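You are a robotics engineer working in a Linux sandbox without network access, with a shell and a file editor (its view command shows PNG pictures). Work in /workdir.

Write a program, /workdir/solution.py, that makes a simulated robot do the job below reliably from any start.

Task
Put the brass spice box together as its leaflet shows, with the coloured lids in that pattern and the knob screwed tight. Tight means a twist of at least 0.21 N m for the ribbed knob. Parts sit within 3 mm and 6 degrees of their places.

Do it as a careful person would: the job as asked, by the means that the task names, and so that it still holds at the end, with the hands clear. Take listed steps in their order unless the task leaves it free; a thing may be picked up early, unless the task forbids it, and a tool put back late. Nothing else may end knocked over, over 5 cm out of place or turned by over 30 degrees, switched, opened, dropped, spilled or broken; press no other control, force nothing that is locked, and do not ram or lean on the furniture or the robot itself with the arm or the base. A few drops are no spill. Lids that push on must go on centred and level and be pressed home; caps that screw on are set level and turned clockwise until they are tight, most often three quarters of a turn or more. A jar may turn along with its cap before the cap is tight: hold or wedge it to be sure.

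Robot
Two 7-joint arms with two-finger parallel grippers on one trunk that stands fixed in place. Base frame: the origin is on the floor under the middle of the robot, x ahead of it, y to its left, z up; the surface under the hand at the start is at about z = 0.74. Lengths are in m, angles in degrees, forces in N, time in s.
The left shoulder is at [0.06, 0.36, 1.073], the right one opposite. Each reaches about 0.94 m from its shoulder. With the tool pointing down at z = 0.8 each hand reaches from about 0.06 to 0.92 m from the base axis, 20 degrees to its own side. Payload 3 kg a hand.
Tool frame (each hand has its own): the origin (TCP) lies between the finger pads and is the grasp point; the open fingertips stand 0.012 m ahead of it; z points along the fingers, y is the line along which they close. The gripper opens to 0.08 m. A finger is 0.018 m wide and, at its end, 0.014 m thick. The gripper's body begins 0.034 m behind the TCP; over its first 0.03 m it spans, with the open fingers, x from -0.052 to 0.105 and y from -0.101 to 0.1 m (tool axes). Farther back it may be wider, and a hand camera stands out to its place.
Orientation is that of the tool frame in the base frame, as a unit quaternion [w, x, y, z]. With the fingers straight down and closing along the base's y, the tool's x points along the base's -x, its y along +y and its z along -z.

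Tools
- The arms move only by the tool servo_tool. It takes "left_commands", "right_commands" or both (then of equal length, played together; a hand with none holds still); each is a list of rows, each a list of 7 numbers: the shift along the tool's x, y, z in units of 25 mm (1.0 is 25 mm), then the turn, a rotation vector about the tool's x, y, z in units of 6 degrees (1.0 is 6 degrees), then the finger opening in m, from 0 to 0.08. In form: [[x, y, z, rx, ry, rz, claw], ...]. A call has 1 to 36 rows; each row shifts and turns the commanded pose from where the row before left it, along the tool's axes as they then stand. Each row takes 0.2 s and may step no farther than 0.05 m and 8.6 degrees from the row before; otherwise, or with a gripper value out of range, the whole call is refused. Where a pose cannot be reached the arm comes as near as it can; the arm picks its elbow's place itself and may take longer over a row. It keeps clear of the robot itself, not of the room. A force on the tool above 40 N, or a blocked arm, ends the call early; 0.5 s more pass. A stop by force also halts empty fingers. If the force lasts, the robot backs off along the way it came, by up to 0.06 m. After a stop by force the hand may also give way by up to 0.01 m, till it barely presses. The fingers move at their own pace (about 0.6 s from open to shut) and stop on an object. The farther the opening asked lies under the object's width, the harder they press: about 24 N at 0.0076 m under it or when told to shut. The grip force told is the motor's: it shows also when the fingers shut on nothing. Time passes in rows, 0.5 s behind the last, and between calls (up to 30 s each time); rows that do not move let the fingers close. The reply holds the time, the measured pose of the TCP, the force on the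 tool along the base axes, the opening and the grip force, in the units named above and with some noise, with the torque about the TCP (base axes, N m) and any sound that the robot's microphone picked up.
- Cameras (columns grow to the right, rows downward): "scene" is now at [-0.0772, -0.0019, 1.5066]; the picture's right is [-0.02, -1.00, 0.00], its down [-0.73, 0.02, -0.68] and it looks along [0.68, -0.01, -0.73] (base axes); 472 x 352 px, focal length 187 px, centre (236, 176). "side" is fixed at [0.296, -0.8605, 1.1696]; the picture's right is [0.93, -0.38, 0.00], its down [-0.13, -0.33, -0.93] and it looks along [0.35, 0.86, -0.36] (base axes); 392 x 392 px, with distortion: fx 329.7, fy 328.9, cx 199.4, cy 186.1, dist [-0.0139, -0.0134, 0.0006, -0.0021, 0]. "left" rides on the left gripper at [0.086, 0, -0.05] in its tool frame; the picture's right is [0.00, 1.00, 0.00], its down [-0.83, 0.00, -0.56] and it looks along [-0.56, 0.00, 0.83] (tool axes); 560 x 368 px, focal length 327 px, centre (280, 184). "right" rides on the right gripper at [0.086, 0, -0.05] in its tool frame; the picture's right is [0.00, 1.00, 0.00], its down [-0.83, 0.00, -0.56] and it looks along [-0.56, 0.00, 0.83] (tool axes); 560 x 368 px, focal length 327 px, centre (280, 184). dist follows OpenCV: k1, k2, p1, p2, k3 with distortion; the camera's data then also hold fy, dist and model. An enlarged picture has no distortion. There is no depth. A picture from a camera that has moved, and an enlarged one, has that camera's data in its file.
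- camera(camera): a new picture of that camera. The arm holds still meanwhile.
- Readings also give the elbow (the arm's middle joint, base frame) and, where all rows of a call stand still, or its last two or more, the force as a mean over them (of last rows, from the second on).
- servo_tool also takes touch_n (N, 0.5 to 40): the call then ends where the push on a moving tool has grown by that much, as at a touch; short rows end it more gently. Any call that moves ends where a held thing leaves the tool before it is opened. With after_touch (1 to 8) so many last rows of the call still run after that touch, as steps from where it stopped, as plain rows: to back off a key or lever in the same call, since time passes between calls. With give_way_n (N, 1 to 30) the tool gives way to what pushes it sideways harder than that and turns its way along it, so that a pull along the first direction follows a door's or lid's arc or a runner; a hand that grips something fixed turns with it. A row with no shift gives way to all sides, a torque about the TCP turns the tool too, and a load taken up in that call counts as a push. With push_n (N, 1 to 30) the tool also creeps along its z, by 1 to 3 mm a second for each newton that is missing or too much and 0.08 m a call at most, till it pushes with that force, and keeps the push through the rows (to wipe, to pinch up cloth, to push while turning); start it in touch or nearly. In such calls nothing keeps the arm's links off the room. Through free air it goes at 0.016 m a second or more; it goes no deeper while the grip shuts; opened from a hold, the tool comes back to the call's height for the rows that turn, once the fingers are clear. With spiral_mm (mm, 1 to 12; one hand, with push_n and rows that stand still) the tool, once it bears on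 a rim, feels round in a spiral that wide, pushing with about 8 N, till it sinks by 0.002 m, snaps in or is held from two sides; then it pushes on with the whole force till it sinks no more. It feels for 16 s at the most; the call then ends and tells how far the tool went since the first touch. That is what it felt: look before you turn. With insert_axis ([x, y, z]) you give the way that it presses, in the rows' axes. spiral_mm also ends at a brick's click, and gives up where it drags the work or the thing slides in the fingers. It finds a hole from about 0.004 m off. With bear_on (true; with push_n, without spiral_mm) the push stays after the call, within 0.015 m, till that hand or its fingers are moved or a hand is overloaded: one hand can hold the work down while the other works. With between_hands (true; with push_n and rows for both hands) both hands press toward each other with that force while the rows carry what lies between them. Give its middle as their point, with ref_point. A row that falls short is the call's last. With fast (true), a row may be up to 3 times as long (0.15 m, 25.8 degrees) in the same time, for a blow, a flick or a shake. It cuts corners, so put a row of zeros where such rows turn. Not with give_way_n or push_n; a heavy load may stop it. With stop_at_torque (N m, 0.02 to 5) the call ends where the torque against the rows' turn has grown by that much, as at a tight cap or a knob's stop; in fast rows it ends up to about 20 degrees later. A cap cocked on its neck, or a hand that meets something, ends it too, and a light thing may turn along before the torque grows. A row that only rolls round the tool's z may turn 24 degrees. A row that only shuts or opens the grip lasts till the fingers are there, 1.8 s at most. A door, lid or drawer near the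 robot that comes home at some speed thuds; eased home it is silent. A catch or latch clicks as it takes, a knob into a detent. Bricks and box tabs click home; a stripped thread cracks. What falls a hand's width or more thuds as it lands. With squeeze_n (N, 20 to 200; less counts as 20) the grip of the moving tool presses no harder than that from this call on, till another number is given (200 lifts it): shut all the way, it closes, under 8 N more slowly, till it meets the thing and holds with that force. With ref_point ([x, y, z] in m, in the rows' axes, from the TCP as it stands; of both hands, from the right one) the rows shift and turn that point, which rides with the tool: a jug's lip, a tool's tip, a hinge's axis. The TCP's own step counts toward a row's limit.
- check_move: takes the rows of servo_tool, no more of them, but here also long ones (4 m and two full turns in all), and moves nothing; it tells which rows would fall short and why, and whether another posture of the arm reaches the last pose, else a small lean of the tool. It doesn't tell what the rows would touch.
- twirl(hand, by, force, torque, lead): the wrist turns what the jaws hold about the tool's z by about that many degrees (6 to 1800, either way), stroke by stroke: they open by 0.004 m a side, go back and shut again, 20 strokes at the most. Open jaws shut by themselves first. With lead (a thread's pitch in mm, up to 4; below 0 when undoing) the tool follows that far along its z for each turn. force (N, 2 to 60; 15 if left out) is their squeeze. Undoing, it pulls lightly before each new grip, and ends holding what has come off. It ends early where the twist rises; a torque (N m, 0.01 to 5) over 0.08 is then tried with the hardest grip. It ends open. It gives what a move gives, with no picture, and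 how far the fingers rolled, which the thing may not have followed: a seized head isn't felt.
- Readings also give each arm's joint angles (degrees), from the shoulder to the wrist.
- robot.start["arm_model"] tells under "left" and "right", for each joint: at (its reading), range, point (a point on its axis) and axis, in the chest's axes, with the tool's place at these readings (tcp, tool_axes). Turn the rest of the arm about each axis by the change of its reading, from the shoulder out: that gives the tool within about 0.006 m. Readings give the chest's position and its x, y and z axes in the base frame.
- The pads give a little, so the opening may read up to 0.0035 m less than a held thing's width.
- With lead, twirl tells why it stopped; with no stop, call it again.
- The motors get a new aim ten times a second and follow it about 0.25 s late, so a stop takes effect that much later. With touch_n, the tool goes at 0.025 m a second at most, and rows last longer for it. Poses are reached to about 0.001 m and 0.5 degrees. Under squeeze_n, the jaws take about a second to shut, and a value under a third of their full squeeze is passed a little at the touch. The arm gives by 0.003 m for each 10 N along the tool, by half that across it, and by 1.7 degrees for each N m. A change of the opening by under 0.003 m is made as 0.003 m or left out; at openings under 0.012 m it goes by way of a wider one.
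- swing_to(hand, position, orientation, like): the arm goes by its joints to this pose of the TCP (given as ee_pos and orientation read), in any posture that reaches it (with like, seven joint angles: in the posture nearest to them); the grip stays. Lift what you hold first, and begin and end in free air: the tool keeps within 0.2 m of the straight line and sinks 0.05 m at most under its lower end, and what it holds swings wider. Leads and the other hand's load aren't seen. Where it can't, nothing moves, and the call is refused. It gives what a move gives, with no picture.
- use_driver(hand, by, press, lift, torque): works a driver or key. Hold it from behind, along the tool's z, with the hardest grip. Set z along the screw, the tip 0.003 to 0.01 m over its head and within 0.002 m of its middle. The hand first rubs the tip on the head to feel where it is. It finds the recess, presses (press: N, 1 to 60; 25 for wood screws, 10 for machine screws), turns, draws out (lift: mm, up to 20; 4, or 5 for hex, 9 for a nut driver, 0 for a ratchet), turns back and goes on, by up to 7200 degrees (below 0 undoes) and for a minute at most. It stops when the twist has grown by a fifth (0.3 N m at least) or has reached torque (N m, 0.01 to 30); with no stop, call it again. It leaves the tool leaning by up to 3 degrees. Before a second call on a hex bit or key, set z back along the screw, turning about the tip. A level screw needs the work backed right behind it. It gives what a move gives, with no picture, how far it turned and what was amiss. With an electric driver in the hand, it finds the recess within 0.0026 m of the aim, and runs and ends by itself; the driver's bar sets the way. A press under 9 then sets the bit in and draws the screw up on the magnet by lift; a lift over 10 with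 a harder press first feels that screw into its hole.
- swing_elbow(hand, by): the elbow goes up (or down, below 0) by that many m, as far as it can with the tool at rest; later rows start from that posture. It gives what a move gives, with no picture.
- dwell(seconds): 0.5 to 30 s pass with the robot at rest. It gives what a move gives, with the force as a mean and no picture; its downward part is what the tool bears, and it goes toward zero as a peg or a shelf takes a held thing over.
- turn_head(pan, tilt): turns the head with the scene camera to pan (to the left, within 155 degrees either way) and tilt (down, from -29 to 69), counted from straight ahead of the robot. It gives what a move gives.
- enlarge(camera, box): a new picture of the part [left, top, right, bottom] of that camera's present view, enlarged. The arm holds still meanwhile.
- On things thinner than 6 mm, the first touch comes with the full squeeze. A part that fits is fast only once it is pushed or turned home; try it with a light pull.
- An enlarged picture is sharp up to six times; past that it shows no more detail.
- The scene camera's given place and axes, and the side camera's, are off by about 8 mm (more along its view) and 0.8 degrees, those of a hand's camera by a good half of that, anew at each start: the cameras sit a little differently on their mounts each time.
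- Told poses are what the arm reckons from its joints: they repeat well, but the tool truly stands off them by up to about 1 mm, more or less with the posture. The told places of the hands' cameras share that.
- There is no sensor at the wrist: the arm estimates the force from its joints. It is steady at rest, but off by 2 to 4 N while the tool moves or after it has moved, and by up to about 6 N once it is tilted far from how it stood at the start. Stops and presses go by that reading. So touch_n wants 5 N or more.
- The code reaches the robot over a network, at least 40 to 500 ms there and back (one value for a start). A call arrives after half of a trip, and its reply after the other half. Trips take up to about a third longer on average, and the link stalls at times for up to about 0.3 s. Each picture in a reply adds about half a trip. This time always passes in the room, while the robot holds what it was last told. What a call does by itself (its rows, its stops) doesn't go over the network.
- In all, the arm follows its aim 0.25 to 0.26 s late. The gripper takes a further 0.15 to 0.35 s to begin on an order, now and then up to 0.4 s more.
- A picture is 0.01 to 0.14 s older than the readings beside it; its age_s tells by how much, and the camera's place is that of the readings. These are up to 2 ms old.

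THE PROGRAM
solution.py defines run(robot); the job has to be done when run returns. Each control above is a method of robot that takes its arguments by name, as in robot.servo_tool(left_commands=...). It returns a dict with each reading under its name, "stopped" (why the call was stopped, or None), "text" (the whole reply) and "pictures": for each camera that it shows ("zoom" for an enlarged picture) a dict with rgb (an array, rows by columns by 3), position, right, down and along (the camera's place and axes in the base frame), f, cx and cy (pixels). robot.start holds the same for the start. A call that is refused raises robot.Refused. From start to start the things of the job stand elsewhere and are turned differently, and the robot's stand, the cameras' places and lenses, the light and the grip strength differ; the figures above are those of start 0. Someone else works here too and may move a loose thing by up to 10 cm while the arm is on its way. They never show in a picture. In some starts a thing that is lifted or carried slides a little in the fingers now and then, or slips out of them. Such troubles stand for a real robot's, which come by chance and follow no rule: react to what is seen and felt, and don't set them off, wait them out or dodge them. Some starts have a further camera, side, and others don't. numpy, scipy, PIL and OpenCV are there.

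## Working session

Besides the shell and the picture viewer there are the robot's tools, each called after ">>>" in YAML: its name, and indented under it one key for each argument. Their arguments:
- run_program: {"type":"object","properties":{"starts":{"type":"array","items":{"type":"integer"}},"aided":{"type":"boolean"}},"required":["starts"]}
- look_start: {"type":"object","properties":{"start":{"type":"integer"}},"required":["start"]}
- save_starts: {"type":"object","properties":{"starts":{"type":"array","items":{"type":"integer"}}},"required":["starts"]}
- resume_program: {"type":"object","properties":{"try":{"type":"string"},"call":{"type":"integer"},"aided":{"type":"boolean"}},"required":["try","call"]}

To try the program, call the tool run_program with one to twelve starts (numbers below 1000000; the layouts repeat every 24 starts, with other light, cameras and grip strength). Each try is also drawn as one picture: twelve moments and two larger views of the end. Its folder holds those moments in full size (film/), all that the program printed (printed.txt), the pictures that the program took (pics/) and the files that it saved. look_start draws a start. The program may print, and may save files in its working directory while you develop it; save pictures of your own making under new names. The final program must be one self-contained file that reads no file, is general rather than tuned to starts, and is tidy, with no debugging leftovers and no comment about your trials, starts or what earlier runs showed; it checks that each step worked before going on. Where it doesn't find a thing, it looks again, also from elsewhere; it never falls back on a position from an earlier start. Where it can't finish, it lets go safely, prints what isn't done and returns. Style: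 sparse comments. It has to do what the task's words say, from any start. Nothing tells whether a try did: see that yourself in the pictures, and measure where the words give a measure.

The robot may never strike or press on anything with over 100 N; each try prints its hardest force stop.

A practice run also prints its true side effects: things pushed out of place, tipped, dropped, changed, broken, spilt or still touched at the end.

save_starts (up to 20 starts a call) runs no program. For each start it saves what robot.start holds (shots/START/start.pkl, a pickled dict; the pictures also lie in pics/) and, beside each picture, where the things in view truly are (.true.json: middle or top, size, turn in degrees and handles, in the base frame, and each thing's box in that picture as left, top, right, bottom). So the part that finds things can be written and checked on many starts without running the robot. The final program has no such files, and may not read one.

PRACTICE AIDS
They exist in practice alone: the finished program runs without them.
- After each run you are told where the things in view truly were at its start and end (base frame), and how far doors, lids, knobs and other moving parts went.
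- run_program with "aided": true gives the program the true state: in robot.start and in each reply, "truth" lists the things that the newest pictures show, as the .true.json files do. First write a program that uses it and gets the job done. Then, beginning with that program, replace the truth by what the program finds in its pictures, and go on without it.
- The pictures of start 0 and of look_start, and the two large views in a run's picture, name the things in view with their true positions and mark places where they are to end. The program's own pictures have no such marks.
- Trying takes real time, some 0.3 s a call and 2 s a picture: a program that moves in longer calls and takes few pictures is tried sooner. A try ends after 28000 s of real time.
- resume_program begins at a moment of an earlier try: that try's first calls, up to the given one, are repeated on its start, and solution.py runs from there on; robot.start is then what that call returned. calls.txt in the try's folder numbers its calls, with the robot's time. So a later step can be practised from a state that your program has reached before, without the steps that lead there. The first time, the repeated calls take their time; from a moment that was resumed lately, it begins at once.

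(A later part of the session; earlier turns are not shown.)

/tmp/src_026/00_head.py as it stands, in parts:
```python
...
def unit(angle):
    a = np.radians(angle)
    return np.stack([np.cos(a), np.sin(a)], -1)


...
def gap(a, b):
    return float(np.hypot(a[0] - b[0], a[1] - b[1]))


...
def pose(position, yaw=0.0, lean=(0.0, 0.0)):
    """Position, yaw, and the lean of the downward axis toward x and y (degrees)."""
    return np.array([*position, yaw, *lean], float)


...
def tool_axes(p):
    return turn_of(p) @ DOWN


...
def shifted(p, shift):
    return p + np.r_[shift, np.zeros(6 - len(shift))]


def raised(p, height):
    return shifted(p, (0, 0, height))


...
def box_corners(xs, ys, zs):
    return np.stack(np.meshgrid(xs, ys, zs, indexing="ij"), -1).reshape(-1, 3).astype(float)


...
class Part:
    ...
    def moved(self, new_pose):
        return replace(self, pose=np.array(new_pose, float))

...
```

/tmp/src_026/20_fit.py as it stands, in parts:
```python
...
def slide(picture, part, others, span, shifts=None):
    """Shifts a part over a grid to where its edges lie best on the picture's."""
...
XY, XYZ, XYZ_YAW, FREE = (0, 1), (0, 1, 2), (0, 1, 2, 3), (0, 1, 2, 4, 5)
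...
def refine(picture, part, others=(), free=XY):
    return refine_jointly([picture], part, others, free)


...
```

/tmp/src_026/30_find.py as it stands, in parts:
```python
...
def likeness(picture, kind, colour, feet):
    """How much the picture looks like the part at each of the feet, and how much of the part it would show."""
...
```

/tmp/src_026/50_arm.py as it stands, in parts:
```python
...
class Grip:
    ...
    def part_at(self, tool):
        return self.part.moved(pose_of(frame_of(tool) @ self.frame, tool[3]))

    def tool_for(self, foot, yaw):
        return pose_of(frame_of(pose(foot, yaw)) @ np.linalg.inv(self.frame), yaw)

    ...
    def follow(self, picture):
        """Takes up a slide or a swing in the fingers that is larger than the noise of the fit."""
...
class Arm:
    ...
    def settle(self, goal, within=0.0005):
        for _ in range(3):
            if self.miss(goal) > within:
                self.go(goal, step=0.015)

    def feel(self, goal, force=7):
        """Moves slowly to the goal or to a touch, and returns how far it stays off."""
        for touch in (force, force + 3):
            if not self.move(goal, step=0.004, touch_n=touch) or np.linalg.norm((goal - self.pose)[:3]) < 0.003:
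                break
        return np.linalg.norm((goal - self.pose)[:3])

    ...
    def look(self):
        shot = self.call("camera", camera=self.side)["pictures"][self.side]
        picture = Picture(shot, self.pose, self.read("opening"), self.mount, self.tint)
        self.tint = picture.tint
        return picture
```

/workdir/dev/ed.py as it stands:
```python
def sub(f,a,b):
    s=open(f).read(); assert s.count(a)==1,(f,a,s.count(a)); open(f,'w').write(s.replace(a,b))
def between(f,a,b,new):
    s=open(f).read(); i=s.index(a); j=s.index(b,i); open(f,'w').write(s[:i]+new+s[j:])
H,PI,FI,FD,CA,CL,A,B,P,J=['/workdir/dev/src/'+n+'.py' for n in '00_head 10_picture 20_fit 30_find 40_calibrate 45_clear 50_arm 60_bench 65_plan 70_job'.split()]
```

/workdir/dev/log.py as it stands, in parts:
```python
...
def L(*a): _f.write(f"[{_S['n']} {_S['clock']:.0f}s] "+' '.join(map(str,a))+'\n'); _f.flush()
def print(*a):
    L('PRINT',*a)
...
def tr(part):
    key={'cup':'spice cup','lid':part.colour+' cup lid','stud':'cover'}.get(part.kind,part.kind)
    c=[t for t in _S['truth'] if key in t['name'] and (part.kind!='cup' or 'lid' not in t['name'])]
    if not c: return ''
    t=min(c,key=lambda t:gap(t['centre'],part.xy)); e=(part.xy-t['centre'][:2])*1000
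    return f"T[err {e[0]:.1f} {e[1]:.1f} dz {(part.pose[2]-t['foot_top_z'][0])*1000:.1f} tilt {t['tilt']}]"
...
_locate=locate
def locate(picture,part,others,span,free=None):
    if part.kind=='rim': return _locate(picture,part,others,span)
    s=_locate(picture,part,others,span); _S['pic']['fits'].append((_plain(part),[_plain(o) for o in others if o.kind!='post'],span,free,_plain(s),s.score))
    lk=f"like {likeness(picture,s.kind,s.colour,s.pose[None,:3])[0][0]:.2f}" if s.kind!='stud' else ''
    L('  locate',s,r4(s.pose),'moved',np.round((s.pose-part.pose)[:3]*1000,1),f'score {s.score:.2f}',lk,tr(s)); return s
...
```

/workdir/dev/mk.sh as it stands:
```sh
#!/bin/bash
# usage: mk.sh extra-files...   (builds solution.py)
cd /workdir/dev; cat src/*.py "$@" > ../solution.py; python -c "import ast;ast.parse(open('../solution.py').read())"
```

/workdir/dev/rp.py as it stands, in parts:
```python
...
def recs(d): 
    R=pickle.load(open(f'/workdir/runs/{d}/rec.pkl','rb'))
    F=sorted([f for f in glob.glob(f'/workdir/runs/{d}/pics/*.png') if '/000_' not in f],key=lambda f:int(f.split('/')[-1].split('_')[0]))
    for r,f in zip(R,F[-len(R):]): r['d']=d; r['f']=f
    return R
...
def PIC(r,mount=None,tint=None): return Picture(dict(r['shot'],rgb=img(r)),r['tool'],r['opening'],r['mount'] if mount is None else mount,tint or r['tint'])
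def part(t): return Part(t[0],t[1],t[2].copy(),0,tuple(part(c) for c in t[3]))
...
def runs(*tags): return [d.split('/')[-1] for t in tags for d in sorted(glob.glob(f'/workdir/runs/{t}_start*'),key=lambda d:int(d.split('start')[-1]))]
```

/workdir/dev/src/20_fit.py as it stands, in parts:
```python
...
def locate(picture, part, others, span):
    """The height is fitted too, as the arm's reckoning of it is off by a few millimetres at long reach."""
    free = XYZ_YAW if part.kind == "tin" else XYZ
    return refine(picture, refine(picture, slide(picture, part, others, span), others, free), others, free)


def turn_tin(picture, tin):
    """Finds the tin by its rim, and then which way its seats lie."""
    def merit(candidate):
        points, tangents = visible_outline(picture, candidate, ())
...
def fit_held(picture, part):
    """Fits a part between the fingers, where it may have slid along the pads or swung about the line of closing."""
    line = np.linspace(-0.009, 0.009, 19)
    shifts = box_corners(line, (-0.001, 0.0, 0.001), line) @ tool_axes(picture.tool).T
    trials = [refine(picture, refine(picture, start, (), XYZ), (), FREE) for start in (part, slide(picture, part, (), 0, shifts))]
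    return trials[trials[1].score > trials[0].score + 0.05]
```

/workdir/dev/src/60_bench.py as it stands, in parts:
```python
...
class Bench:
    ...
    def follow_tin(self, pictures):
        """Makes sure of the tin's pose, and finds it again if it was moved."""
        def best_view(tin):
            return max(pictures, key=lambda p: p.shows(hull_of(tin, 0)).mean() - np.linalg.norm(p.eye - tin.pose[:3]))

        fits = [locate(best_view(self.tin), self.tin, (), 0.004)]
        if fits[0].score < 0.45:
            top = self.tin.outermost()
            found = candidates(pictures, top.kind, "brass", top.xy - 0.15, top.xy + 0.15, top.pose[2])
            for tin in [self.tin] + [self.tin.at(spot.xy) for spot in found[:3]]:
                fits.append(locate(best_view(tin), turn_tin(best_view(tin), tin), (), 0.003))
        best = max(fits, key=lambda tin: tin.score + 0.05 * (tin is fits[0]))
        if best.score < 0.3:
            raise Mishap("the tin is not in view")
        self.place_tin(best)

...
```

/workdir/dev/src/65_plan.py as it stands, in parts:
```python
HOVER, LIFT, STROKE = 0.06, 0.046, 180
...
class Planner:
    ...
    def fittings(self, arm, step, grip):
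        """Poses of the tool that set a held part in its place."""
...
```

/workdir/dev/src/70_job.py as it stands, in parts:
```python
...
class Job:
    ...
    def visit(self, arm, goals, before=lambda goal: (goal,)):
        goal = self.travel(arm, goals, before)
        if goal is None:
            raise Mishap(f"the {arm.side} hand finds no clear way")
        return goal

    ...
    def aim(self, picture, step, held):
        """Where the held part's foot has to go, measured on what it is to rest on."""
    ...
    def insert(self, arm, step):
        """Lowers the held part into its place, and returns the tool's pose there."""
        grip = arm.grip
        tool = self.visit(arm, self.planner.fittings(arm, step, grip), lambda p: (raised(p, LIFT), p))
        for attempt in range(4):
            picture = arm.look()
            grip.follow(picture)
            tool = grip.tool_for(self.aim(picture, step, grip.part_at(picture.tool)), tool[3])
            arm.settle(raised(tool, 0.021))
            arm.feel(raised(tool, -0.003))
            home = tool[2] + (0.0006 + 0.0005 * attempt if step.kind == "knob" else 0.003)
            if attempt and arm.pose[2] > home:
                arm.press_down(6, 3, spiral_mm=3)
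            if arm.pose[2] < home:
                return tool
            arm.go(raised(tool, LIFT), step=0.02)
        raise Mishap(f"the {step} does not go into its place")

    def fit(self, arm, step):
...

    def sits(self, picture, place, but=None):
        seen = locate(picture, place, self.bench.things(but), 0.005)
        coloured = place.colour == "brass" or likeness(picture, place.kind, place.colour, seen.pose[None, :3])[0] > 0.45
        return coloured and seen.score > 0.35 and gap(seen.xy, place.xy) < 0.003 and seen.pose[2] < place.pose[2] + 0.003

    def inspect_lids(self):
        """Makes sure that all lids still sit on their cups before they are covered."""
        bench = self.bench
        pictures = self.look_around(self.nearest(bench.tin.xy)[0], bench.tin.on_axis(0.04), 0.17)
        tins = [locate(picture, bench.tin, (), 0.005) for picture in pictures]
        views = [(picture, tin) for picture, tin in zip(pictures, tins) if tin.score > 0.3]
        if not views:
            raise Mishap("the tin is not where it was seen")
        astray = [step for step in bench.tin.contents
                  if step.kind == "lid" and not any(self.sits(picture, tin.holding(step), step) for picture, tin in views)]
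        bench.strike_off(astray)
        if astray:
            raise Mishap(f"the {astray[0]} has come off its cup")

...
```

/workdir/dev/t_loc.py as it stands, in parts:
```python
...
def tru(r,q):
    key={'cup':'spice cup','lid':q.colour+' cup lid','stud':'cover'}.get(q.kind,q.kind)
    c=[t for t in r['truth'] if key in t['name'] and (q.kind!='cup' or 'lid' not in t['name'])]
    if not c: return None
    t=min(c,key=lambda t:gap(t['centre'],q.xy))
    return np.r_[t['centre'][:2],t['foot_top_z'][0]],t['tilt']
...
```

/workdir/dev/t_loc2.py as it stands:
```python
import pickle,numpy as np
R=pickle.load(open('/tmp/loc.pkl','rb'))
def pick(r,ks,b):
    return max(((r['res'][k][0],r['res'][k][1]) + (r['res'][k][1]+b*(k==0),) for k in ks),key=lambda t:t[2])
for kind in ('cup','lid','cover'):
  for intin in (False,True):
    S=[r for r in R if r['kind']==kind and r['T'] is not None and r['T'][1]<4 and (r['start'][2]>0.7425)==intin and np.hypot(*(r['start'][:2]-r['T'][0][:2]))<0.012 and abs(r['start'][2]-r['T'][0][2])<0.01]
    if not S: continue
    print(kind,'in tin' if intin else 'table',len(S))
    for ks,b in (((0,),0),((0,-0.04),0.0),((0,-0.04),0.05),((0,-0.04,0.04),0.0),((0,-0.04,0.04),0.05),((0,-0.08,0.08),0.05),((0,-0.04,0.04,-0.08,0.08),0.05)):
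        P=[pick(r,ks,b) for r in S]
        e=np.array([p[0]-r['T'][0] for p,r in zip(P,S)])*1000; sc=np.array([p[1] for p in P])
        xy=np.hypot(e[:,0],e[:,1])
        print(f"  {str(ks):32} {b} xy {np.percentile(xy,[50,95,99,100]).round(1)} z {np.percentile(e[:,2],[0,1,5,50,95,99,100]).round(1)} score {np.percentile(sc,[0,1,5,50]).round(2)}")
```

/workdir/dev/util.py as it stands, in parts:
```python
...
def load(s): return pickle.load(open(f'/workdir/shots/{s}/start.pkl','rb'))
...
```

```bash
cd /workdir/dev; cat >> t_loc2.py <<'E'
print()
for r in R:
    if r['kind']=='lid' and r['T'] is not None:
        p=pick(r,(0,-0.04),0.05); e=(p[0]-r['T'][0])*1000
        if abs(e[2])>2.4 and r['start'][2]<0.745 or r['T'][1]>=4 or p[1]<0.6:
            print(r['d'],r['n'],r['colour'],r['start'].round(3),'dist %.3f'%r['dist'],'op %.3f'%r['opening'],'tilt',r['T'][1],e.round(1),'%.2f'%p[1],'free',np.hypot(*r['free'][0][4:]).round(1),'%.2f'%r['free'][1])
S=[r for r in R if r['kind']=='lid' and r['T'] is not None and r['T'][1]<3 and r['start'][2]>0.76]
for nm,SS in (('near',[r for r in S if r['dist']<0.15]),('far',[r for r in S if r['dist']>=0.15])):
    print(nm,len(SS),np.percentile([np.hypot(*r['free'][0][4:]) for r in SS],[50,90,95,99,100]).round(1),np.percentile([r['free'][1]-r['res'][0][1] for r in SS],[50,90,99,100]).round(2),np.percentile([pick(r,(0,-.04),.05)[1] for r in SS],[0,1,5,50]).round(2))
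E
python t_loc2.py | tail -n +49
```

```text
026_start52 389 green [ 0.735 -0.309  0.739] dist 0.114 op 0.012 tilt 0 [ 0.4 -0.1  0. ] 0.52 free 1.0 0.53
026_start58 371 blue [0.736 0.137 0.74 ] dist 0.149 op 0.028 tilt 0 [-1.1  1.2 -2.7] 0.86 free 0.1 0.86
026_start58 375 blue [0.735 0.137 0.737] dist 0.116 op 0.028 tilt 0 [-0.8  1.4 -3.2] 0.92 free 0.3 0.93
026_start58 381 blue [0.735 0.138 0.737] dist 0.107 op 0.011 tilt 1 [-1.2  1.7 -2.9] 0.80 free 0.6 0.84
026_start58 394 red [0.736 0.05  0.74 ] dist 0.147 op 0.028 tilt 0 [-0.8  2.2 -3. ] 0.79 free 0.3 0.77
026_start58 398 red [0.734 0.05  0.737] dist 0.116 op 0.028 tilt 0 [-1.1  2.3 -3.3] 0.80 free 0.2 0.80
026_start58 404 red [0.734 0.05  0.737] dist 0.107 op 0.011 tilt 0 [-0.6  2.6 -3.2] 0.81 free 2.9 0.87
026_start68 433 green [ 0.693 -0.347  0.739] dist 0.118 op 0.011 tilt 1 [ 0.2 -0.2 -0.4] 0.47 free 2.2 0.53
027_start48 261 red [ 0.397 -0.301  0.74 ] dist 0.155 op 0.028 tilt 0 [ 1.5  0.4 -2.7] 0.75 free 1.0 0.73
027_start48 306 green [ 0.524 -0.041  0.772] dist 0.160 op 0.022 tilt 13 [ 0.2 -0.9  7. ] 0.63 free 1.7 0.61
027_start48 360 red [ 0.931 -0.266  0.741] dist 0.120 op 0.011 tilt 0 [-0.1  0.2  4.3] 1.00 free 1.2 1.00
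027_start48 407 red [ 0.931 -0.264  0.741] dist 0.119 op 0.011 tilt 0 [0.1 0.8 2.8] 1.00 free 2.6 1.00
027_start48 496 green [ 0.525 -0.04   0.773] dist 0.243 op 0.000 tilt 13 [1.3 1.3 9.8] 0.62 free 9.1 0.81
027_start48 496 green [ 0.524 -0.041  0.773] dist 0.243 op 0.000 tilt 13 [0.8 1.  8.3] 0.62 free 9.5 0.79
027_start48 547 green [ 0.524 -0.04   0.772] dist 0.244 op 0.000 tilt 13 [1.5 1.8 9.7] 0.60 free 8.3 0.82
027_start53 353 blue [ 0.763 -0.172  0.74 ] dist 0.159 op 0.028 tilt 0 [  5.4 -55.3   0.6] 0.04 free 1.8 0.04
027_start65 394 green [ 0.826 -0.298  0.74 ] dist 0.158 op 0.028 tilt 0 [-0.3  0.1 -0.4] 0.56 free 0.7 0.56
027_start65 400 green [ 0.823 -0.296  0.74 ] dist 0.113 op 0.011 tilt 0 [-1.1 -0.6  0.1] 0.59 free 2.0 0.57
027_start65 424 blue [ 0.719 -0.239  0.739] dist 0.113 op 0.011 tilt 0 [-0.9 -0.4 -0. ] 0.56 free 2.0 0.55
027_start65 440 red [ 0.808 -0.367  0.74 ] dist 0.157 op 0.027 tilt 0 [ 2.5  0.8 -3.6] 0.64 free 3.3 0.61
027_start65 469 green [ 0.905 -0.272  0.739] dist 0.119 op 0.027 tilt 0 [ 0.3  0.1 -0.7] 0.54 free 0.6 0.54
027_start65 495 green [ 0.701 -0.281  0.739] dist 0.114 op 0.011 tilt 1 [-0.4  0.1 -0.6] 0.55 free 2.1 0.56
027_start71 292 green [ 0.648 -0.409  0.739] dist 0.118 op 0.011 tilt 0 [ 0.   0.2 -1. ] 0.47 free 2.6 0.50
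near 85 [0.9 1.9 2.1 2.4 2.4] [0.   0.06 0.1  0.14] [0.71 0.76 0.78 0.88]
far 232 [1.2 3.  3.6 5.1 7.2] [0.01 0.1  0.21 0.24] [0.66 0.68 0.74 0.86]
```

```bash
cd /workdir; for k in lid cup cover washer; do grep -h "\] IN .*$k" runs/02[67]_start*/log.txt | sed 's/.*off \[//; s/\].*//' | python -c "
import sys,numpy as np
a=np.array([l.split() for l in sys.stdin],float); print('$k',len(a),np.percentile(a[:,2],[0,1,5,50,95,99,100]).round(1), np.sort(a[:,2])[-6:])"; done; cat dev/ed.py; cat dev/rep.py; ls dev
```

```text
lid 158 [-1.5 -1.2 -1.  -0.2  0.6  1.2  2.1] [0.8 0.9 0.9 1.  1.5 2.1]
cup 168 [-1.7 -1.6 -1.  -0.3  0.2  0.2  0.3] [0.2 0.2 0.2 0.2 0.3 0.3]
cover 22 [-0.7 -0.7 -0.6 -0.4  0.1  2.2  2.8] [-0.1 -0.1 -0.   0.   0.1  2.8]
washer 22 [-1.  -1.  -1.  -0.8 -0.3 -0.1 -0.1] [-0.6 -0.6 -0.5 -0.5 -0.3 -0.1]
def sub(f,a,b):
    s=open(f).read(); assert s.count(a)==1,(f,a,s.count(a)); open(f,'w').write(s.replace(a,b))
def between(f,a,b,new):
    s=open(f).read(); i=s.index(a); j=s.index(b,i); open(f,'w').write(s[:i]+new+s[j:])
H,PI,FI,FD,CA,CL,A,B,P,J=['/workdir/dev/src/'+n+'.py' for n in '00_head 10_picture 20_fit 30_find 40_calibrate 45_clear 50_arm 60_bench 65_plan 70_job'.split()]
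import sys,re,glob
tag=sys.argv[1]
for d in sorted(glob.glob(f'/workdir/runs/{tag}_start*'),key=lambda d:int(d.split('start')[-1])):
    try: ls=open(d+'/log.txt').read().split('\n')
    except: print(d,'no log'); continue
    ev=[]; o=[]
    for a,b in zip(ls,ls[1:]):
        if 'stop_at_torque' in a and ' tz ' in b:
            g=lambda l:(float(re.search(r'tz (\S+)',l)[1]),float(re.search(r'\(\S+ \S+ \S+ (\S+)',l)[1]))
            (t1,y1),(t2,y2)=g(a),g(b); o.append(f"{(t1-t2)*100:.0f}"+('' if a.endswith('None') else '!'))
    pr=[l.split(' ')[0][1:]+':'+l.split('as ',1)[-1][:48].replace('the ','') for l in ls if 'PRINT' in l]
    end=[l for l in ls if 'END' in l]
    print(d.split('start')[-1],end[0][:90] if end else 'NOEND','TB' if any('Traceback' in l for l in ls) else '','| tw',len(o),' '.join(o[-6:]),'|','; '.join(pr))
arm0.py
base.py
cal.pkl
cal0r.npy
cal16.pkl
e1.py
e10.py
e11.py
e2.py
e3.py
e4.py
e5.py
e5h.py
e6.py
e6h.py
e7.py
e8.py
e9.py
ed.py
ev.sh
fit1.py
fitlib.py
fl.py
log.py
mk.sh
mont.py
p1.py
p2.py
prof.py
rep.py
rp.py
sc1.py
src
st.py
t16.py
t_16.py
t_a.py
t_au.py
t_b.py
t_c2.py
t_cal.py
t_ck.py
t_col2.py
t_colour.py
t_d2.py
t_d3.py
t_dims.py
t_f.py
t_f1.py
t_f2.py
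t_f3.py
t_far.py
t_far2.py
t_far3.py
t_far4.py
t_far5.py
t_h.py
t_lens.py
t_loc.py
t_loc2.py
t_p.py
t_p0.py
t_p1.py
t_p2.py
t_pl2.py
t_plan.py
t_prof.py
t_r1.py
t_r2.py
t_sv.py
t_true.py
t_up.py
t_v.py
t_wk.py
t_x.py
truecal.pkl
tw.py
util.py
v.py
wk16.pkl
```

```bash
cd /workdir; grep -n "\] IN .*cover" runs/02[67]_start*/log.txt | grep -v "\-0\.[0-9]\]" | cut -c1-200;  grep -n "\] IN .*lid" runs/02[67]_start*/log.txt | grep "2.1\] room\| 1\.[0-9]*\] room" | cut -c1-200
```

```text
runs/026_start58/log.txt:212:[524 623s] IN cover (0.4744 -0.0035 0.8141 -85.4 -0.2 -0.3) off [ 0.2 -0.3  0. ] room 13.3
runs/027_start62/log.txt:200:[444 541s] IN cover (0.6094 0.0190 0.8146 -75.8 0.2 -0.3) off [-0.5  0.   2.8] room 13.7
runs/027_start66/log.txt:191:[435 514s] IN cover (0.6066 0.0003 0.8145 -77.4 0.3 0.0) off [ 0.  -0.2 -0. ] room 14.0
runs/027_start71/log.txt:206:[475 595s] IN cover (0.5379 -0.0351 0.8135 -83.6 -0.0 0.3) off [ 0.6 -0.1  0.1] room 12.9
runs/027_start48/log.txt:118:[303 397s] IN green lid (0.5242 -0.0407 0.7983 80.5 -0.1 0.0) off [ 0.8 -0.2  1.5] room 8.2
runs/027_start71/log.txt:120:[309 394s] IN green lid (0.5678 -0.0793 0.7927 74.4 -2.4 -3.1) off [-0.8 -2.2  2.1] room 1.7
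```

```bash
cd /workdir; sed -n 190,206p runs/027_start62/log.txt | cut -c1-200; echo; sed -n 106,123p runs/027_start71/log.txt | cut -c1-200
```

```text
[422 514s] PICK left cover (0.6160 0.2420 0.7400 0.0 0.0 0.0) n39 (0.6160 0.2420 0.7925 -41.0 0.0 0.0) room 30 
[426 521s]   locate cover (0.6161 0.2445 0.7409 0.0 0.0 0.0) moved [0.1 2.5 0.9] score 0.65 like 0.58 T[err 1.1 -0.5 dz 0.9 tilt 0]
[430 524s]   locate cover (0.6160 0.2445 0.7410 0.0 0.0 0.0) moved [-0.2 -0.   0.1] score 0.58 like 0.47 T[err 1.0 -0.5 dz 1.0 tilt 0]
[434 530s]     l {'touch_n': 7} (0.6161 0.2444 0.7931 -40.9 0.3 -0.1) F [-2.1, 0.8, 2.3] tz 0.16 op 0.037 | None
[436 531s]   locate cover (0.6153 0.2446 0.7413 0.0 0.0 0.0) moved [-0.7  0.1  0.3] score 0.63 like 0.93 T[err 0.3 -0.4 dz 1.3 tilt 0]
[436 531s]   held cover d [ 0.   0.  -0.1] [0.  0.2] score 0.71 T[err 0.3 -0.3 dz 1.4 tilt 0]
[440 535s]   held cover d [0.3 0.5 0. ] [ 0.1 -0.2] score 0.62 T[err -0.0 0.8 dz 2.2 tilt 0]
[440 535s]   locate tin (0.6088 0.0197 0.7406 -96.0 0.0 0.0) moved [ 0.5 -0.3  0.6] score 0.50 like 0.09 T[err 1.8 -1.3 dz 0.6 tilt 0]
[443 540s]     l {'touch_n': 7} (0.6092 0.0184 0.8182 -76.0 -0.0 -0.0) F [-2.3, 1.9, -2.7] tz 0.18 op 0.0216 | stopped in row 7 (left hand): the force on the tool changed by as much as was asked; the 
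[444 541s]     l {'touch_n': 10} (0.6089 0.0190 0.8174 -76.1 -0.3 -0.2) F [-2.1, 1.7, -2.5] tz 0.07 op 0.0216 | stopped in row 3 (left hand): the force on the tool changed by as much as was asked; the
[444 541s] IN cover (0.6094 0.0190 0.8146 -75.8 0.2 -0.3) off [-0.5  0.   2.8] room 13.7
[447 544s]   locate cover (0.6087 0.0209 0.7636 0.0 0.0 0.0) moved [-0.2  1.2  1. ] score 0.73 like 0.55 T[err 0.7 -0.1 dz 1.6 tilt 0]
[447 544s] PICK left orange washer (0.7750 0.3170 0.7400 0.0 0.0 0.0) n33 (0.7750 0.3170 0.7540 -32.4 0.0 0.0) room 17 
[451 548s]   locate orange washer (0.7748 0.3167 0.7417 0.0 0.0 0.0) moved [-0.2 -0.3  1.7] score 0.98 like 0.89 
[455 551s]   locate orange washer (0.7745 0.3161 0.7419 0.0 0.0 0.0) moved [-0.3 -0.6  0.1] score 0.97 like 0.78 
[459 556s]     l {'touch_n': 7} (0.7742 0.3158 0.7557 -32.3 0.2 -0.1) F [-0.6, 1.1, 1.8] tz 0.07 op 0.0476 | None
[461 558s]   locate orange washer (0.7737 0.3158 0.7419 0.0 0.0 0.0) moved [-0.5  0.1  0.1] score 0.96 like 0.62 

[282 359s]   locate green lid (0.6477 -0.4096 0.7394 0.0 0.0 0.0) moved [-1.3 -0.6 -0.6] score 0.74 like 0.86 T[err 0.7 0.4 dz -0.6 tilt 0]
[286 363s]   locate green lid (0.6474 -0.4089 0.7392 0.0 0.0 0.0) moved [-0.3  0.7 -0.2] score 0.73 like 0.90 T[err 0.4 1.1 dz -0.8 tilt 0]
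[290 368s]     r {'touch_n': 7} (0.6478 -0.4092 0.7629 108.7 -0.1 -0.1) F [0.3, -0.2, -0.6] tz -0.29 op 0.0275 | None
[292 370s]   locate green lid (0.6480 -0.4088 0.7390 0.0 0.0 0.0) moved [ 0.4  0.1 -0.1] score 0.47 like 0.86 T[err 0.0 0.2 dz -1.0 tilt 0]
[292 370s]   held green lid d [-2.  -0.6  2. ] [ 2.  -4.7] score 0.66 T[err -0.4 2.2 dz -2.8 tilt 0]
[296 374s]   held green lid d [ 3.1 -0.4 -2.7] [2.3 3.1] score 0.80 T[err 0.8 -0.8 dz -0.2 tilt 0]
[296 374s]   locate tin (0.5382 -0.0354 0.7399 -119.3 0.0 0.0) moved [ 0.2 -0.1 -0.1] score 0.64 like 0.63 T[err 0.2 0.6 dz -0.1 tilt 0]
[300 380s]     r {'touch_n': 7} (0.5683 -0.0803 0.7984 74.8 -2.2 -2.8) F [0.2, -1.0, 0.2] tz -0.15 op 0.0115 | stopped in row 7 (right hand): the force on the tool changed by as much as was asked; the
[301 381s]     r {'touch_n': 10} (0.5684 -0.0803 0.7983 74.8 -2.1 -2.9) F [0.0, -1.3, 0.1] tz -0.14 op 0.0115 | stopped in row 3 (right hand): the force on the tool changed by as much as was asked; th
[303 383s]   held green lid d [ 0.5 -0.5 -1.6] [3.1 4. ] score 0.78 T[err 0.5 -1.4 dz 3.0 tilt 2]
[303 383s]   locate tin (0.5382 -0.0355 0.7398 -119.3 0.0 0.0) moved [-0.  -0.  -0.2] score 0.62 like 0.63 T[err 0.2 0.5 dz -0.2 tilt 0]
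[307 388s]     r {'touch_n': 7} (0.5680 -0.0796 0.8006 74.4 -2.4 -3.3) F [-0.1, 0.4, 0.3] tz -0.26 op 0.0115 | stopped in row 6 (right hand): the force on the tool changed by as much as was asked; the
[308 389s]     r {'touch_n': 10} (0.5685 -0.0797 0.8004 74.2 -2.0 -3.1) F [0.4, 0.2, 0.7] tz -0.36 op 0.0115 | stopped in row 3 (right hand): the force on the tool changed by as much as was asked; the
[309 394s]     r {'push_n': 6, 'spiral_mm': 3} (0.5670 -0.0815 0.7948 74.4 -2.1 -3.6) F [0.4, -0.3, -0.1] tz -0.35 op 0.0115 | stopped in row 3 (right hand): it sank and bears again, or is held from t
[309 394s] IN green lid (0.5678 -0.0793 0.7927 74.4 -2.4 -3.1) off [-0.8 -2.2  2.1] room 1.7
[312 397s]   locate green lid (0.5665 -0.0834 0.7720 0.0 0.0 0.0) moved [ 0.  -0.3  0.2] score 0.82 like 0.93 T[err 0.5 0.6 dz 0.0 tilt 0]
[312 397s] PICK left blue lid (0.8140 0.1100 0.7400 0.0 0.0 0.0) n128 (0.8152 0.1089 0.7651 -44.2 5.7 -5.6) room 11 stage 0.000
[318 407s]   locate blue lid (0.8147 0.1095 0.7404 0.0 0.0 0.0) moved [ 0.7 -0.5  0.4] score 0.86 like 0.88 T[err -0.3 0.5 dz 0.4 tilt 0]
```

```bash
cd /workdir/dev; cat > t_hd.py <<'E'
from rp import *
from t_loc import tru
import pickle,sys
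from multiprocessing import Pool
def job(d):
    out=[]
    for r in recs(d):
        fits=[f for f in r['fits'] if f[3]=='held' and f[0][0] in('lid',)]
        if not fits: continue
        p=PIC(r)
        for f in fits:
            q=part(f[0])
            line = np.linspace(-0.009, 0.009, 19)
            shifts = box_corners(line, (-0.001, 0.0, 0.001), line) @ tool_axes(p.tool).T
            sl=slide(p,q,(),0,shifts)
            near=lambda s,k:s.moved(shifted(s.pose,k*(p.eye-s.middle)))
            res={}
            for nm,s in (('q',q),('sl',sl),('qn',near(q,0.04)),('sln',near(sl,0.04)),('qn2',near(q,0.02))):
                s=refine(p,refine(p,s,(),XYZ),(),FREE); res[nm]=(s.pose.copy(),s.score)
            out.append(dict(d=d,n=r['n'],colour=q.colour,start=q.pose.copy(),res=res,T=tru(r,q),first=len(r['fits'])>1 and r['fits'][0][3]!='held'))
    return out
if __name__=='__main__':
    with Pool(2) as P: R=sum(P.map(job,runs('026','027'),1),[])
    pickle.dump(R,open('/tmp/hd.pkl','wb')); print(len(R))
E
time timeout 560 python t_hd.py
cat > t_hd2.py <<'E'
import pickle,numpy as np
R=[r for r in pickle.load(open('/tmp/hd.pkl','rb')) if r['T'] is not None]
def pick(r,ks,b): return max((r['res'][k]+(r['res'][k][1]+b*(k=='q'),) for k in ks),key=lambda t:t[2])
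for ks,b in ((('q',),0),(('q','sl'),0.05),(('q','sl','qn'),0.05),(('q','sl','sln'),0.05),(('q','sl','qn2'),0.05),(('q','sl','qn','sln'),0.05),(('q','sl','qn'),0.0)):
    P=[pick(r,ks,b) for r in R]
    e=np.array([p[0][:3]-r['T'][0] for p,r in zip(P,R)])*1000; sc=np.array([p[1] for p in P]); xy=np.hypot(e[:,0],e[:,1])
    D=np.array([e[i+1]-e[i] for i in range(len(R)-1) if R[i]['first'] and not R[i+1]['first'] and R[i]['d']==R[i+1]['d']])
    print(f"  {str(ks):28} {b} xy {np.percentile(xy,[50,95,99,100]).round(1)} z {np.percentile(e[:,2],[0,1,5,50,95,99,100]).round(1)} score {np.percentile(sc,[0,1,5,50]).round(2)} dz {np.sort(abs(D[:,2]))[-5:].round(1)}")
for r in R:
    p=pick(r,('q','sl'),0.05); q=pick(r,('q','sl','qn'),0.05)
    e=(p[0][:3]-r['T'][0])*1000; f=(q[0][:3]-r['T'][0])*1000
    if np.linalg.norm(e)>3 or np.linalg.norm(f)>3: print(r['d'],r['n'],r['colour'],r['first'],r['T'][1],e.round(1),'%.2f'%p[1],f.round(1),'%.2f'%q[1])
E
python t_hd2.py
```

```text
375
  ('q',)                       0 xy [1.  2.1 2.7 2.9] z [-3.2 -2.3 -1.3 -0.4  0.8  3.2  4.8] score [0.35 0.49 0.66 0.83] dz [1.6 1.8 2.4 4.8 5.9]
  ('q', 'sl')                  0.05 xy [1.  2.1 2.7 2.9] z [-3.2 -2.3 -1.3 -0.4  0.7  2.4  3.9] score [0.5  0.6  0.67 0.83] dz [1.4 1.6 1.8 2.4 2.6]
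  ('q', 'sl', 'qn')            0.05 xy [1.  2.1 2.7 3. ] z [-3.2 -2.3 -1.3 -0.4  0.7  2.4  3.9] score [0.5  0.6  0.67 0.84] dz [1.4 1.6 1.8 2.4 2.6]
  ('q', 'sl', 'sln')           0.05 xy [1.  2.1 2.7 3. ] z [-3.2 -2.3 -1.3 -0.4  0.7  2.4  3.9] score [0.5  0.6  0.68 0.84] dz [1.4 1.6 1.8 2.4 2.9]
  ('q', 'sl', 'qn2')           0.05 xy [1.  2.1 2.6 2.9] z [-3.2 -2.3 -1.3 -0.4  0.7  2.4  3.9] score [0.5  0.6  0.67 0.84] dz [1.4 1.6 1.8 2.4 2.6]
  ('q', 'sl', 'qn', 'sln')     0.05 xy [1.  2.1 2.7 3. ] z [-3.2 -2.3 -1.3 -0.4  0.7  2.4  3.9] score [0.5  0.6  0.68 0.84] dz [1.4 1.6 1.8 2.4 2.9]
  ('q', 'sl', 'qn')            0.0 xy [0.9 2.1 2.7 3. ] z [-3.2 -2.2 -1.3 -0.4  0.7  2.5  3.9] score [0.5  0.6  0.69 0.84] dz [1.8 2.1 2.4 2.6 3. ]
026_start58 381 blue True 1 [-1.8  2.1 -2.7] 0.82 [-0.7  1.2 -3.1] 0.91
026_start58 385 blue False 0 [ 0.4  2.  -2.4] 0.93 [ 0.4  2.  -2.4] 0.93
026_start58 404 red True 0 [-0.5  2.7 -3.2] 0.90 [-0.5  2.7 -3.2] 0.90
027_start62 319 red True 0 [ 0.1 -0.1  3.8] 0.86 [ 0.1 -0.1  3.8] 0.86
027_start62 323 red False 0 [-0.3  0.4  3.9] 0.86 [-0.3  0.4  3.9] 0.86
027_start62 401 blue True 0 [0.5 0.  1.5] 0.74 [ 2.8 -1.1  0.7] 0.80
027_start66 353 green False 0 [-1.1  2.3 -1.5] 0.65 [-1.1  2.3 -1.5] 0.65
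027_start71 292 green True 0 [-0.4  2.2 -2.8] 0.66 [-0.4  2.2 -2.8] 0.66
027_start71 303 green False 2 [ 0.5 -1.4  3. ] 0.78 [ 0.5 -1.4  3. ] 0.78
real	0m26.462s
user	0m49.599s
sys	0m0.494s
```

```bash
cd /workdir/dev; cp -r src /tmp/src_027; cat > /tmp/p.py <<'E'
import sys; sys.path.insert(0,'/workdir/dev')
from ed import *
sub(FI,'''    free = XYZ_YAW if part.kind == "tin" else XYZ
    return refine(picture, refine(picture, slide(picture, part, others, span), others, free), others, free)
''','''    free = XYZ_YAW if part.kind == "tin" else XYZ
    starts = [slide(picture, part, others, span)]
    if part.kind == "lid":
        # The upper edge of a lid's rim can pass for the lower edge of a lid that lies farther off.
        starts.append(part.moved(shifted(starts[0].pose, 0.04 * (picture.eye - part.middle))))
    return best_of([refine(picture, refine(picture, start, others, free), others, free) for start in starts])
''')
sub(FI,'''def locate(picture''','''def best_of(fits):
    """The first fit, unless another one is clearly better."""
    return max(fits, key=lambda fit: fit.score + 0.05 * (fit is fits[0]))


def locate(picture''')
sub(FI,'''    trials = [refine(picture, refine(picture, start, (), XYZ), (), FREE) for start in (part, slide(picture, part, (), 0, shifts))]
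    return trials[trials[1].score > trials[0].score + 0.05]
''','''    starts = (part, slide(picture, part, (), 0, shifts))
    return best_of([refine(picture, refine(picture, start, (), XYZ), (), FREE) for start in starts])
''')
sub(B,'''        best = max(fits, key=lambda tin: tin.score + 0.05 * (tin is fits[0]))
''','''        best = best_of(fits)
''')
sub(J,'''            home = tool[2] + (0.0006 + 0.0005 * attempt if step.kind == "knob" else 0.003)
''','''            home = tool[2] + (0.0006 if step.kind == "knob" else 0.002) + 0.0005 * attempt
''')
between(J,'    def sits(','    def inspect_lids','''    def sits(self, picture, place, but=None):
        others = self.bench.things(but)
        seen = locate(picture, place, others, 0.005)
        if seen.score < 0.35 or gap(seen.xy, place.xy) > 0.003 or seen.pose[2] > place.pose[2] + 0.003:
            return False
        if place.kind == "lid":
            free = refine(picture, refine(picture, seen, others, FREE), others, FREE)
            if seen.score < 0.55 or free.lean > 6:
                return False
        return place.colour == "brass" or likeness(picture, place.kind, place.colour, seen.pose[None, :3])[0] > 0.45

''')
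E
python /tmp/p.py; cat > t_si.py <<'E'
from rp import *
from t_loc import tru
from multiprocessing import Pool
class B:
    def __init__(s,o): s.o=o
    def things(s,but): return s.o
def job(d):
    out=[]
    for r in recs(d):
        fits=[f for f in r['fits'] if f[3]!='held' and f[0][0]=='lid' and f[0][2][2]>0.76 and f[2]==0.005]
        if not fits: continue
        p=PIC(r)
        for f in fits:
            q=part(f[0]); j=Job.__new__(Job); j.bench=B([part(o) for o in f[1]])
            T=tru(r,q); ok=j.sits(p,q)
            out.append((d,r['n'],q.colour,ok,T and T[1],T and ((q.pose[:3]-T[0])*1000).round(1)))
    return out
if __name__=='__main__':
    with Pool(2) as P: R=sum(P.map(job,runs('026','027'),1),[])
    print(len(R))
    for r in R:
        if not r[3] or (r[4] or 0)>2: print(r)
E
python t_si.py
```

```text
321
('026_start49', 475, 'red', False, 0, array([ 1. , -0.5,  0.7]))
('026_start64', 416, 'red', False, 0, array([-0.2, -0.6, -0.4]))
('027_start48', 306, 'green', False, 13, array([0.2, 1.4, 2.5]))
('027_start48', 496, 'green', False, 13, array([0.7, 1.8, 3.9]))
('027_start48', 496, 'green', False, 13, array([0.3, 1.4, 3.6]))
('027_start48', 496, 'blue', False, 0, array([-0.3,  0.8,  0.9]))
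('027_start48', 547, 'green', False, 13, array([0.1, 1.9, 3.1]))
```

```bash
cd /workdir/dev; cat > e12.py <<'E'

MISHAP_LIMIT=25
_ins=Job.insert; _done=set(); _rng=np.random.default_rng(5)
def insert(self,arm,step):
    if step.kind!='lid' or id(step) in _done: return _ins(self,arm,step)
    _done.add(id(step))
    grip=arm.grip
    tool=self.visit(arm,self.planner.fittings(arm,step,grip),lambda p:(raised(p,LIFT),p))
    picture=arm.look(); grip.follow(picture)
    tool=grip.tool_for(self.aim(picture,step,grip.part_at(picture.tool)),tool[3])
    off=_rng.uniform(0.0025,0.005)*unit(_rng.uniform(0,360))
    bad=shifted(tool,off)
    arm.settle(raised(bad,0.021)); arm.feel(raised(bad,-0.003))
    L('COCK',step,np.round(off*1000,1),'off',np.round((arm.pose-tool)[:3]*1000,1))
    return tool
Job.insert=insert
_sits=Job.sits
def sits(self,picture,place,but=None):
    r=_sits(self,picture,place,but); L('  sits',place,r,tr(place)); return r
Job.sits=sits
E
./mk.sh log.py e12.py
```

```text
(no output)
```

>>> run_program:
  starts: [72,75,79,86]
  aided: true

```text
start 72: the program ran to its end; ended at 1388 s after 1094 calls; force stops 0; side effects: none; picture: runs/028_start72/film.png
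truly, at the start (base frame, m): round spice tin middle [0.485, -0.001, 0.755], turned 14.0 degrees; spice cup middle [0.741, 0.031, 0.757], turned -170.0 degrees; spice cup middle [0.546, -0.265, 0.757], turned 83.0 degrees; spice cup middle [0.611, -0.266, 0.757], turned 71.0 degrees; spice cup middle [0.602, -0.175, 0.757], turned 74.0 degrees; spice cup middle [0.637, -0.343, 0.757], turned 154.0 degrees; spice cup middle [0.376, -0.218, 0.757], turned 130.0 degrees; spice cup middle [0.814, -0.278, 0.757], turned 46.0 degrees; white cup lid middle [0.653, 0.026, 0.75], turned 79.0 degrees; red cup lid middle [0.396, -0.301, 0.75], turned -120.0 degrees; green cup lid middle [0.759, -0.073, 0.75], turned 61.0 degrees; blue cup lid middle [0.717, -0.259, 0.75], turned 178.0 degrees; red cup lid middle [0.941, -0.276, 0.75], turned -29.0 degrees; green cup lid middle [0.765, -0.349, 0.75], turned -14.0 degrees; blue cup lid middle [0.676, -0.059, 0.75], turned -164.0 degrees; glazed cover middle [0.598, 0.251, 0.773], turned -89.0 degrees
truly, at the end (base frame, m): round spice tin middle [0.485, 0.0, 0.755], turned 14.0 degrees; spice cup middle [0.446, 0.04, 0.761], turned -148.0 degrees; spice cup middle [0.47, -0.054, 0.761], turned 124.0 degrees; spice cup middle [0.539, 0.014, 0.761], turned 38.0 degrees; spice cup middle [0.525, -0.041, 0.761], turned 173.0 degrees; spice cup middle [0.501, 0.053, 0.761], turned -132.0 degrees; spice cup middle [0.485, 0.0, 0.761], turned 160.0 degrees; spice cup middle [0.432, -0.014, 0.761], turned -156.0 degrees; white cup lid middle [0.485, -0.001, 0.782], turned 51.0 degrees; red cup lid middle [0.471, -0.054, 0.782], turned -88.0 degrees; green cup lid middle [0.446, 0.04, 0.782], turned 173.0 degrees; blue cup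 lid middle [0.54, 0.014, 0.782], turned -139.0 degrees; red cup lid middle [0.501, 0.053, 0.782], turned 0.0 degrees; green cup lid middle [0.524, -0.041, 0.782], turned 32.0 degrees; blue cup lid middle [0.432, -0.013, 0.782], turned -131.0 degrees; glazed cover middle [0.486, 0.001, 0.795], turned -140.0 degrees

start 75: the program ran to its end; ended at 1200 s after 783 calls; force stops 0; side effects: none; picture: runs/028_start75/film.png
truly, at the start (base frame, m): round spice tin middle [0.569, 0.053, 0.755], turned -97.0 degrees; spice cup middle [0.402, -0.315, 0.757], turned 99.0 degrees; spice cup middle [0.739, -0.079, 0.757], turned -46.0 degrees; spice cup middle [0.531, -0.213, 0.757], turned -103.0 degrees; spice cup middle [0.439, -0.131, 0.757], turned -123.0 degrees; spice cup middle [0.699, -0.243, 0.757], turned -167.0 degrees; spice cup middle [0.349, -0.214, 0.757], turned -110.0 degrees; spice cup middle [0.849, -0.229, 0.757], turned 49.0 degrees; white cup lid middle [0.684, -0.176, 0.75], turned 7.0 degrees; red cup lid middle [0.612, -0.135, 0.75], turned 115.0 degrees; green cup lid middle [0.75, -0.153, 0.75], turned -170.0 degrees; blue cup lid middle [0.742, 0.014, 0.75], turned -98.0 degrees; red cup lid middle [0.873, -0.319, 0.75], turned -157.0 degrees; green cup lid middle [0.798, -0.307, 0.75], turned -9.0 degrees; blue cup lid middle [0.561, -0.282, 0.75], turned 76.0 degrees; glazed cover middle [0.577, 0.291, 0.773], turned -85.0 degrees
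truly, at the end (base frame, m): round spice tin middle [0.569, 0.053, 0.755], turned -97.0 degrees; spice cup middle [0.562, -0.003, 0.761], turned 143.0 degrees; spice cup middle [0.524, 0.087, 0.761], turned 55.0 degrees; spice cup middle [0.62, 0.075, 0.761], turned -108.0 degrees; spice cup middle [0.613, 0.02, 0.761], turned -34.0 degrees; spice cup middle [0.576, 0.109, 0.761], turned -117.0 degrees; spice cup middle [0.569, 0.053, 0.761], turned -82.0 degrees; spice cup middle [0.518, 0.031, 0.761], turned -150.0 degrees; white cup lid middle [0.569, 0.054, 0.782], turned 38.0 degrees; red cup lid middle [0.562, -0.003, 0.782], turned 146.0 degrees; green cup lid middle [0.613, 0.021, 0.782], turned -137.0 degrees; blue cup lid middle [0.518, 0.031, 0.782], turned -122.0 degrees; red cup lid middle [0.576, 0.109, 0.782], turned 152.0 degrees; green cup lid middle [0.524, 0.087, 0.782], turned 61.0 degrees; blue cup lid middle [0.621, 0.075, 0.782], turned 104.0 degrees; glazed cover middle [0.569, 0.052, 0.795], turned -171.0 degrees

start 79: the program ran to its end; ended at 1621 s after 1265 calls; force stops 0; side effects: none; picture: runs/028_start79/film.png
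truly, at the start (base frame, m): round spice tin middle [0.607, 0.0, 0.755], turned -90.0 degrees; spice cup middle [0.596, -0.155, 0.757], turned -42.0 degrees; spice cup middle [0.564, -0.27, 0.757], turned 176.0 degrees; spice cup middle [0.641, -0.372, 0.757], turned -6.0 degrees; spice cup middle [0.912, -0.291, 0.757], turned 102.0 degrees; spice cup middle [0.821, -0.359, 0.757], turned -72.0 degrees; spice cup middle [0.448, 0.012, 0.757], turned 21.0 degrees; spice cup middle [0.75, 0.092, 0.757], turned -48.0 degrees; white cup lid middle [0.744, -0.085, 0.75], turned 92.0 degrees; red cup lid middle [0.435, -0.208, 0.75], turned 178.0 degrees; green cup lid middle [0.842, -0.263, 0.75], turned -23.0 degrees; blue cup lid middle [0.744, 0.01, 0.75], turned -10.0 degrees; red cup lid middle [0.75, -0.301, 0.75], turned 102.0 degrees; green cup lid middle [0.642, -0.233, 0.75], turned 153.0 degrees; blue cup lid middle [0.767, -0.213, 0.75], turned 75.0 degrees; glazed cover middle [0.549, 0.23, 0.773], turned -84.0 degrees
truly, at the end (base frame, m): round spice tin middle [0.607, 0.0, 0.755], turned -90.0 degrees; spice cup middle [0.656, -0.028, 0.761], turned -104.0 degrees; spice cup middle [0.608, 0.0, 0.761], turned -146.0 degrees; spice cup middle [0.656, 0.028, 0.761], turned -41.0 degrees; spice cup middle [0.559, -0.027, 0.761], turned -150.0 degrees; spice cup middle [0.559, 0.028, 0.761], turned 56.0 degrees; spice cup middle [0.607, -0.056, 0.761], turned 11.0 degrees; spice cup middle [0.607, 0.057, 0.761], turned -70.0 degrees; white cup lid middle [0.608, 0.0, 0.782], turned 111.0 degrees; red cup lid middle [0.607, -0.056, 0.782], turned -159.0 degrees; green cup lid middle [0.56, 0.028, 0.782], turned 48.0 degrees; blue cup lid middle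 [0.56, -0.027, 0.782], turned -36.0 degrees; red cup lid middle [0.607, 0.057, 0.782], turned 135.0 degrees; green cup lid middle [0.656, -0.027, 0.782], turned -172.0 degrees; blue cup lid middle [0.656, 0.028, 0.782], turned 157.0 degrees; glazed cover middle [0.608, -0.001, 0.795], turned -121.0 degrees

start 86: the program ran to its end; ended at 1475 s after 1113 calls; force stops 0; side effects: none; picture: runs/028_start86/film.png
truly, at the start (base frame, m): round spice tin middle [0.607, 0.021, 0.755], turned -95.0 degrees; spice cup middle [0.591, -0.128, 0.757], turned 74.0 degrees; spice cup middle [0.44, 0.053, 0.757], turned 119.0 degrees; spice cup middle [0.392, -0.183, 0.757], turned 58.0 degrees; spice cup middle [0.528, -0.2, 0.757], turned 163.0 degrees; spice cup middle [0.317, -0.271, 0.757], turned 99.0 degrees; spice cup middle [0.729, -0.36, 0.757], turned 119.0 degrees; spice cup middle [0.639, -0.297, 0.757], turned 33.0 degrees; white cup lid middle [0.764, -0.063, 0.75], turned 92.0 degrees; red cup lid middle [0.726, -0.275, 0.75], turned 80.0 degrees; green cup lid middle [0.868, -0.336, 0.75], turned 109.0 degrees; blue cup lid middle [0.754, 0.077, 0.75], turned -14.0 degrees; red cup lid middle [0.907, -0.234, 0.75], turned 81.0 degrees; green cup lid middle [0.741, -0.203, 0.75], turned -149.0 degrees; blue cup lid middle [0.511, -0.13, 0.75], turned -150.0 degrees; glazed cover middle [0.615, 0.245, 0.773], turned -87.0 degrees
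truly, at the end (base frame, m): round spice tin middle [0.607, 0.021, 0.755], turned -95.0 degrees; spice cup middle [0.613, 0.077, 0.761], turned 114.0 degrees; spice cup middle [0.652, -0.01, 0.761], turned 162.0 degrees; spice cup middle [0.602, -0.035, 0.761], turned 78.0 degrees; spice cup middle [0.658, 0.045, 0.761], turned 158.0 degrees; spice cup middle [0.607, 0.021, 0.761], turned 131.0 degrees; spice cup middle [0.556, -0.001, 0.761], turned -73.0 degrees; spice cup middle [0.562, 0.054, 0.761], turned 141.0 degrees; white cup lid middle [0.607, 0.021, 0.782], turned 142.0 degrees; red cup lid middle [0.602, -0.035, 0.782], turned 121.0 degrees; green cup lid middle [0.562, 0.053, 0.782], turned 107.0 degrees; blue cup lid middle [0.557, -0.001, 0.782], turned -43.0 degrees; red cup lid middle [0.613, 0.078, 0.782], turned 107.0 degrees; green cup lid middle [0.652, -0.01, 0.782], turned -117.0 degrees; blue cup lid middle [0.659, 0.045, 0.782], turned -70.0 degrees; glazed cover middle [0.607, 0.021, 0.795], turned -132.0 degrees
```

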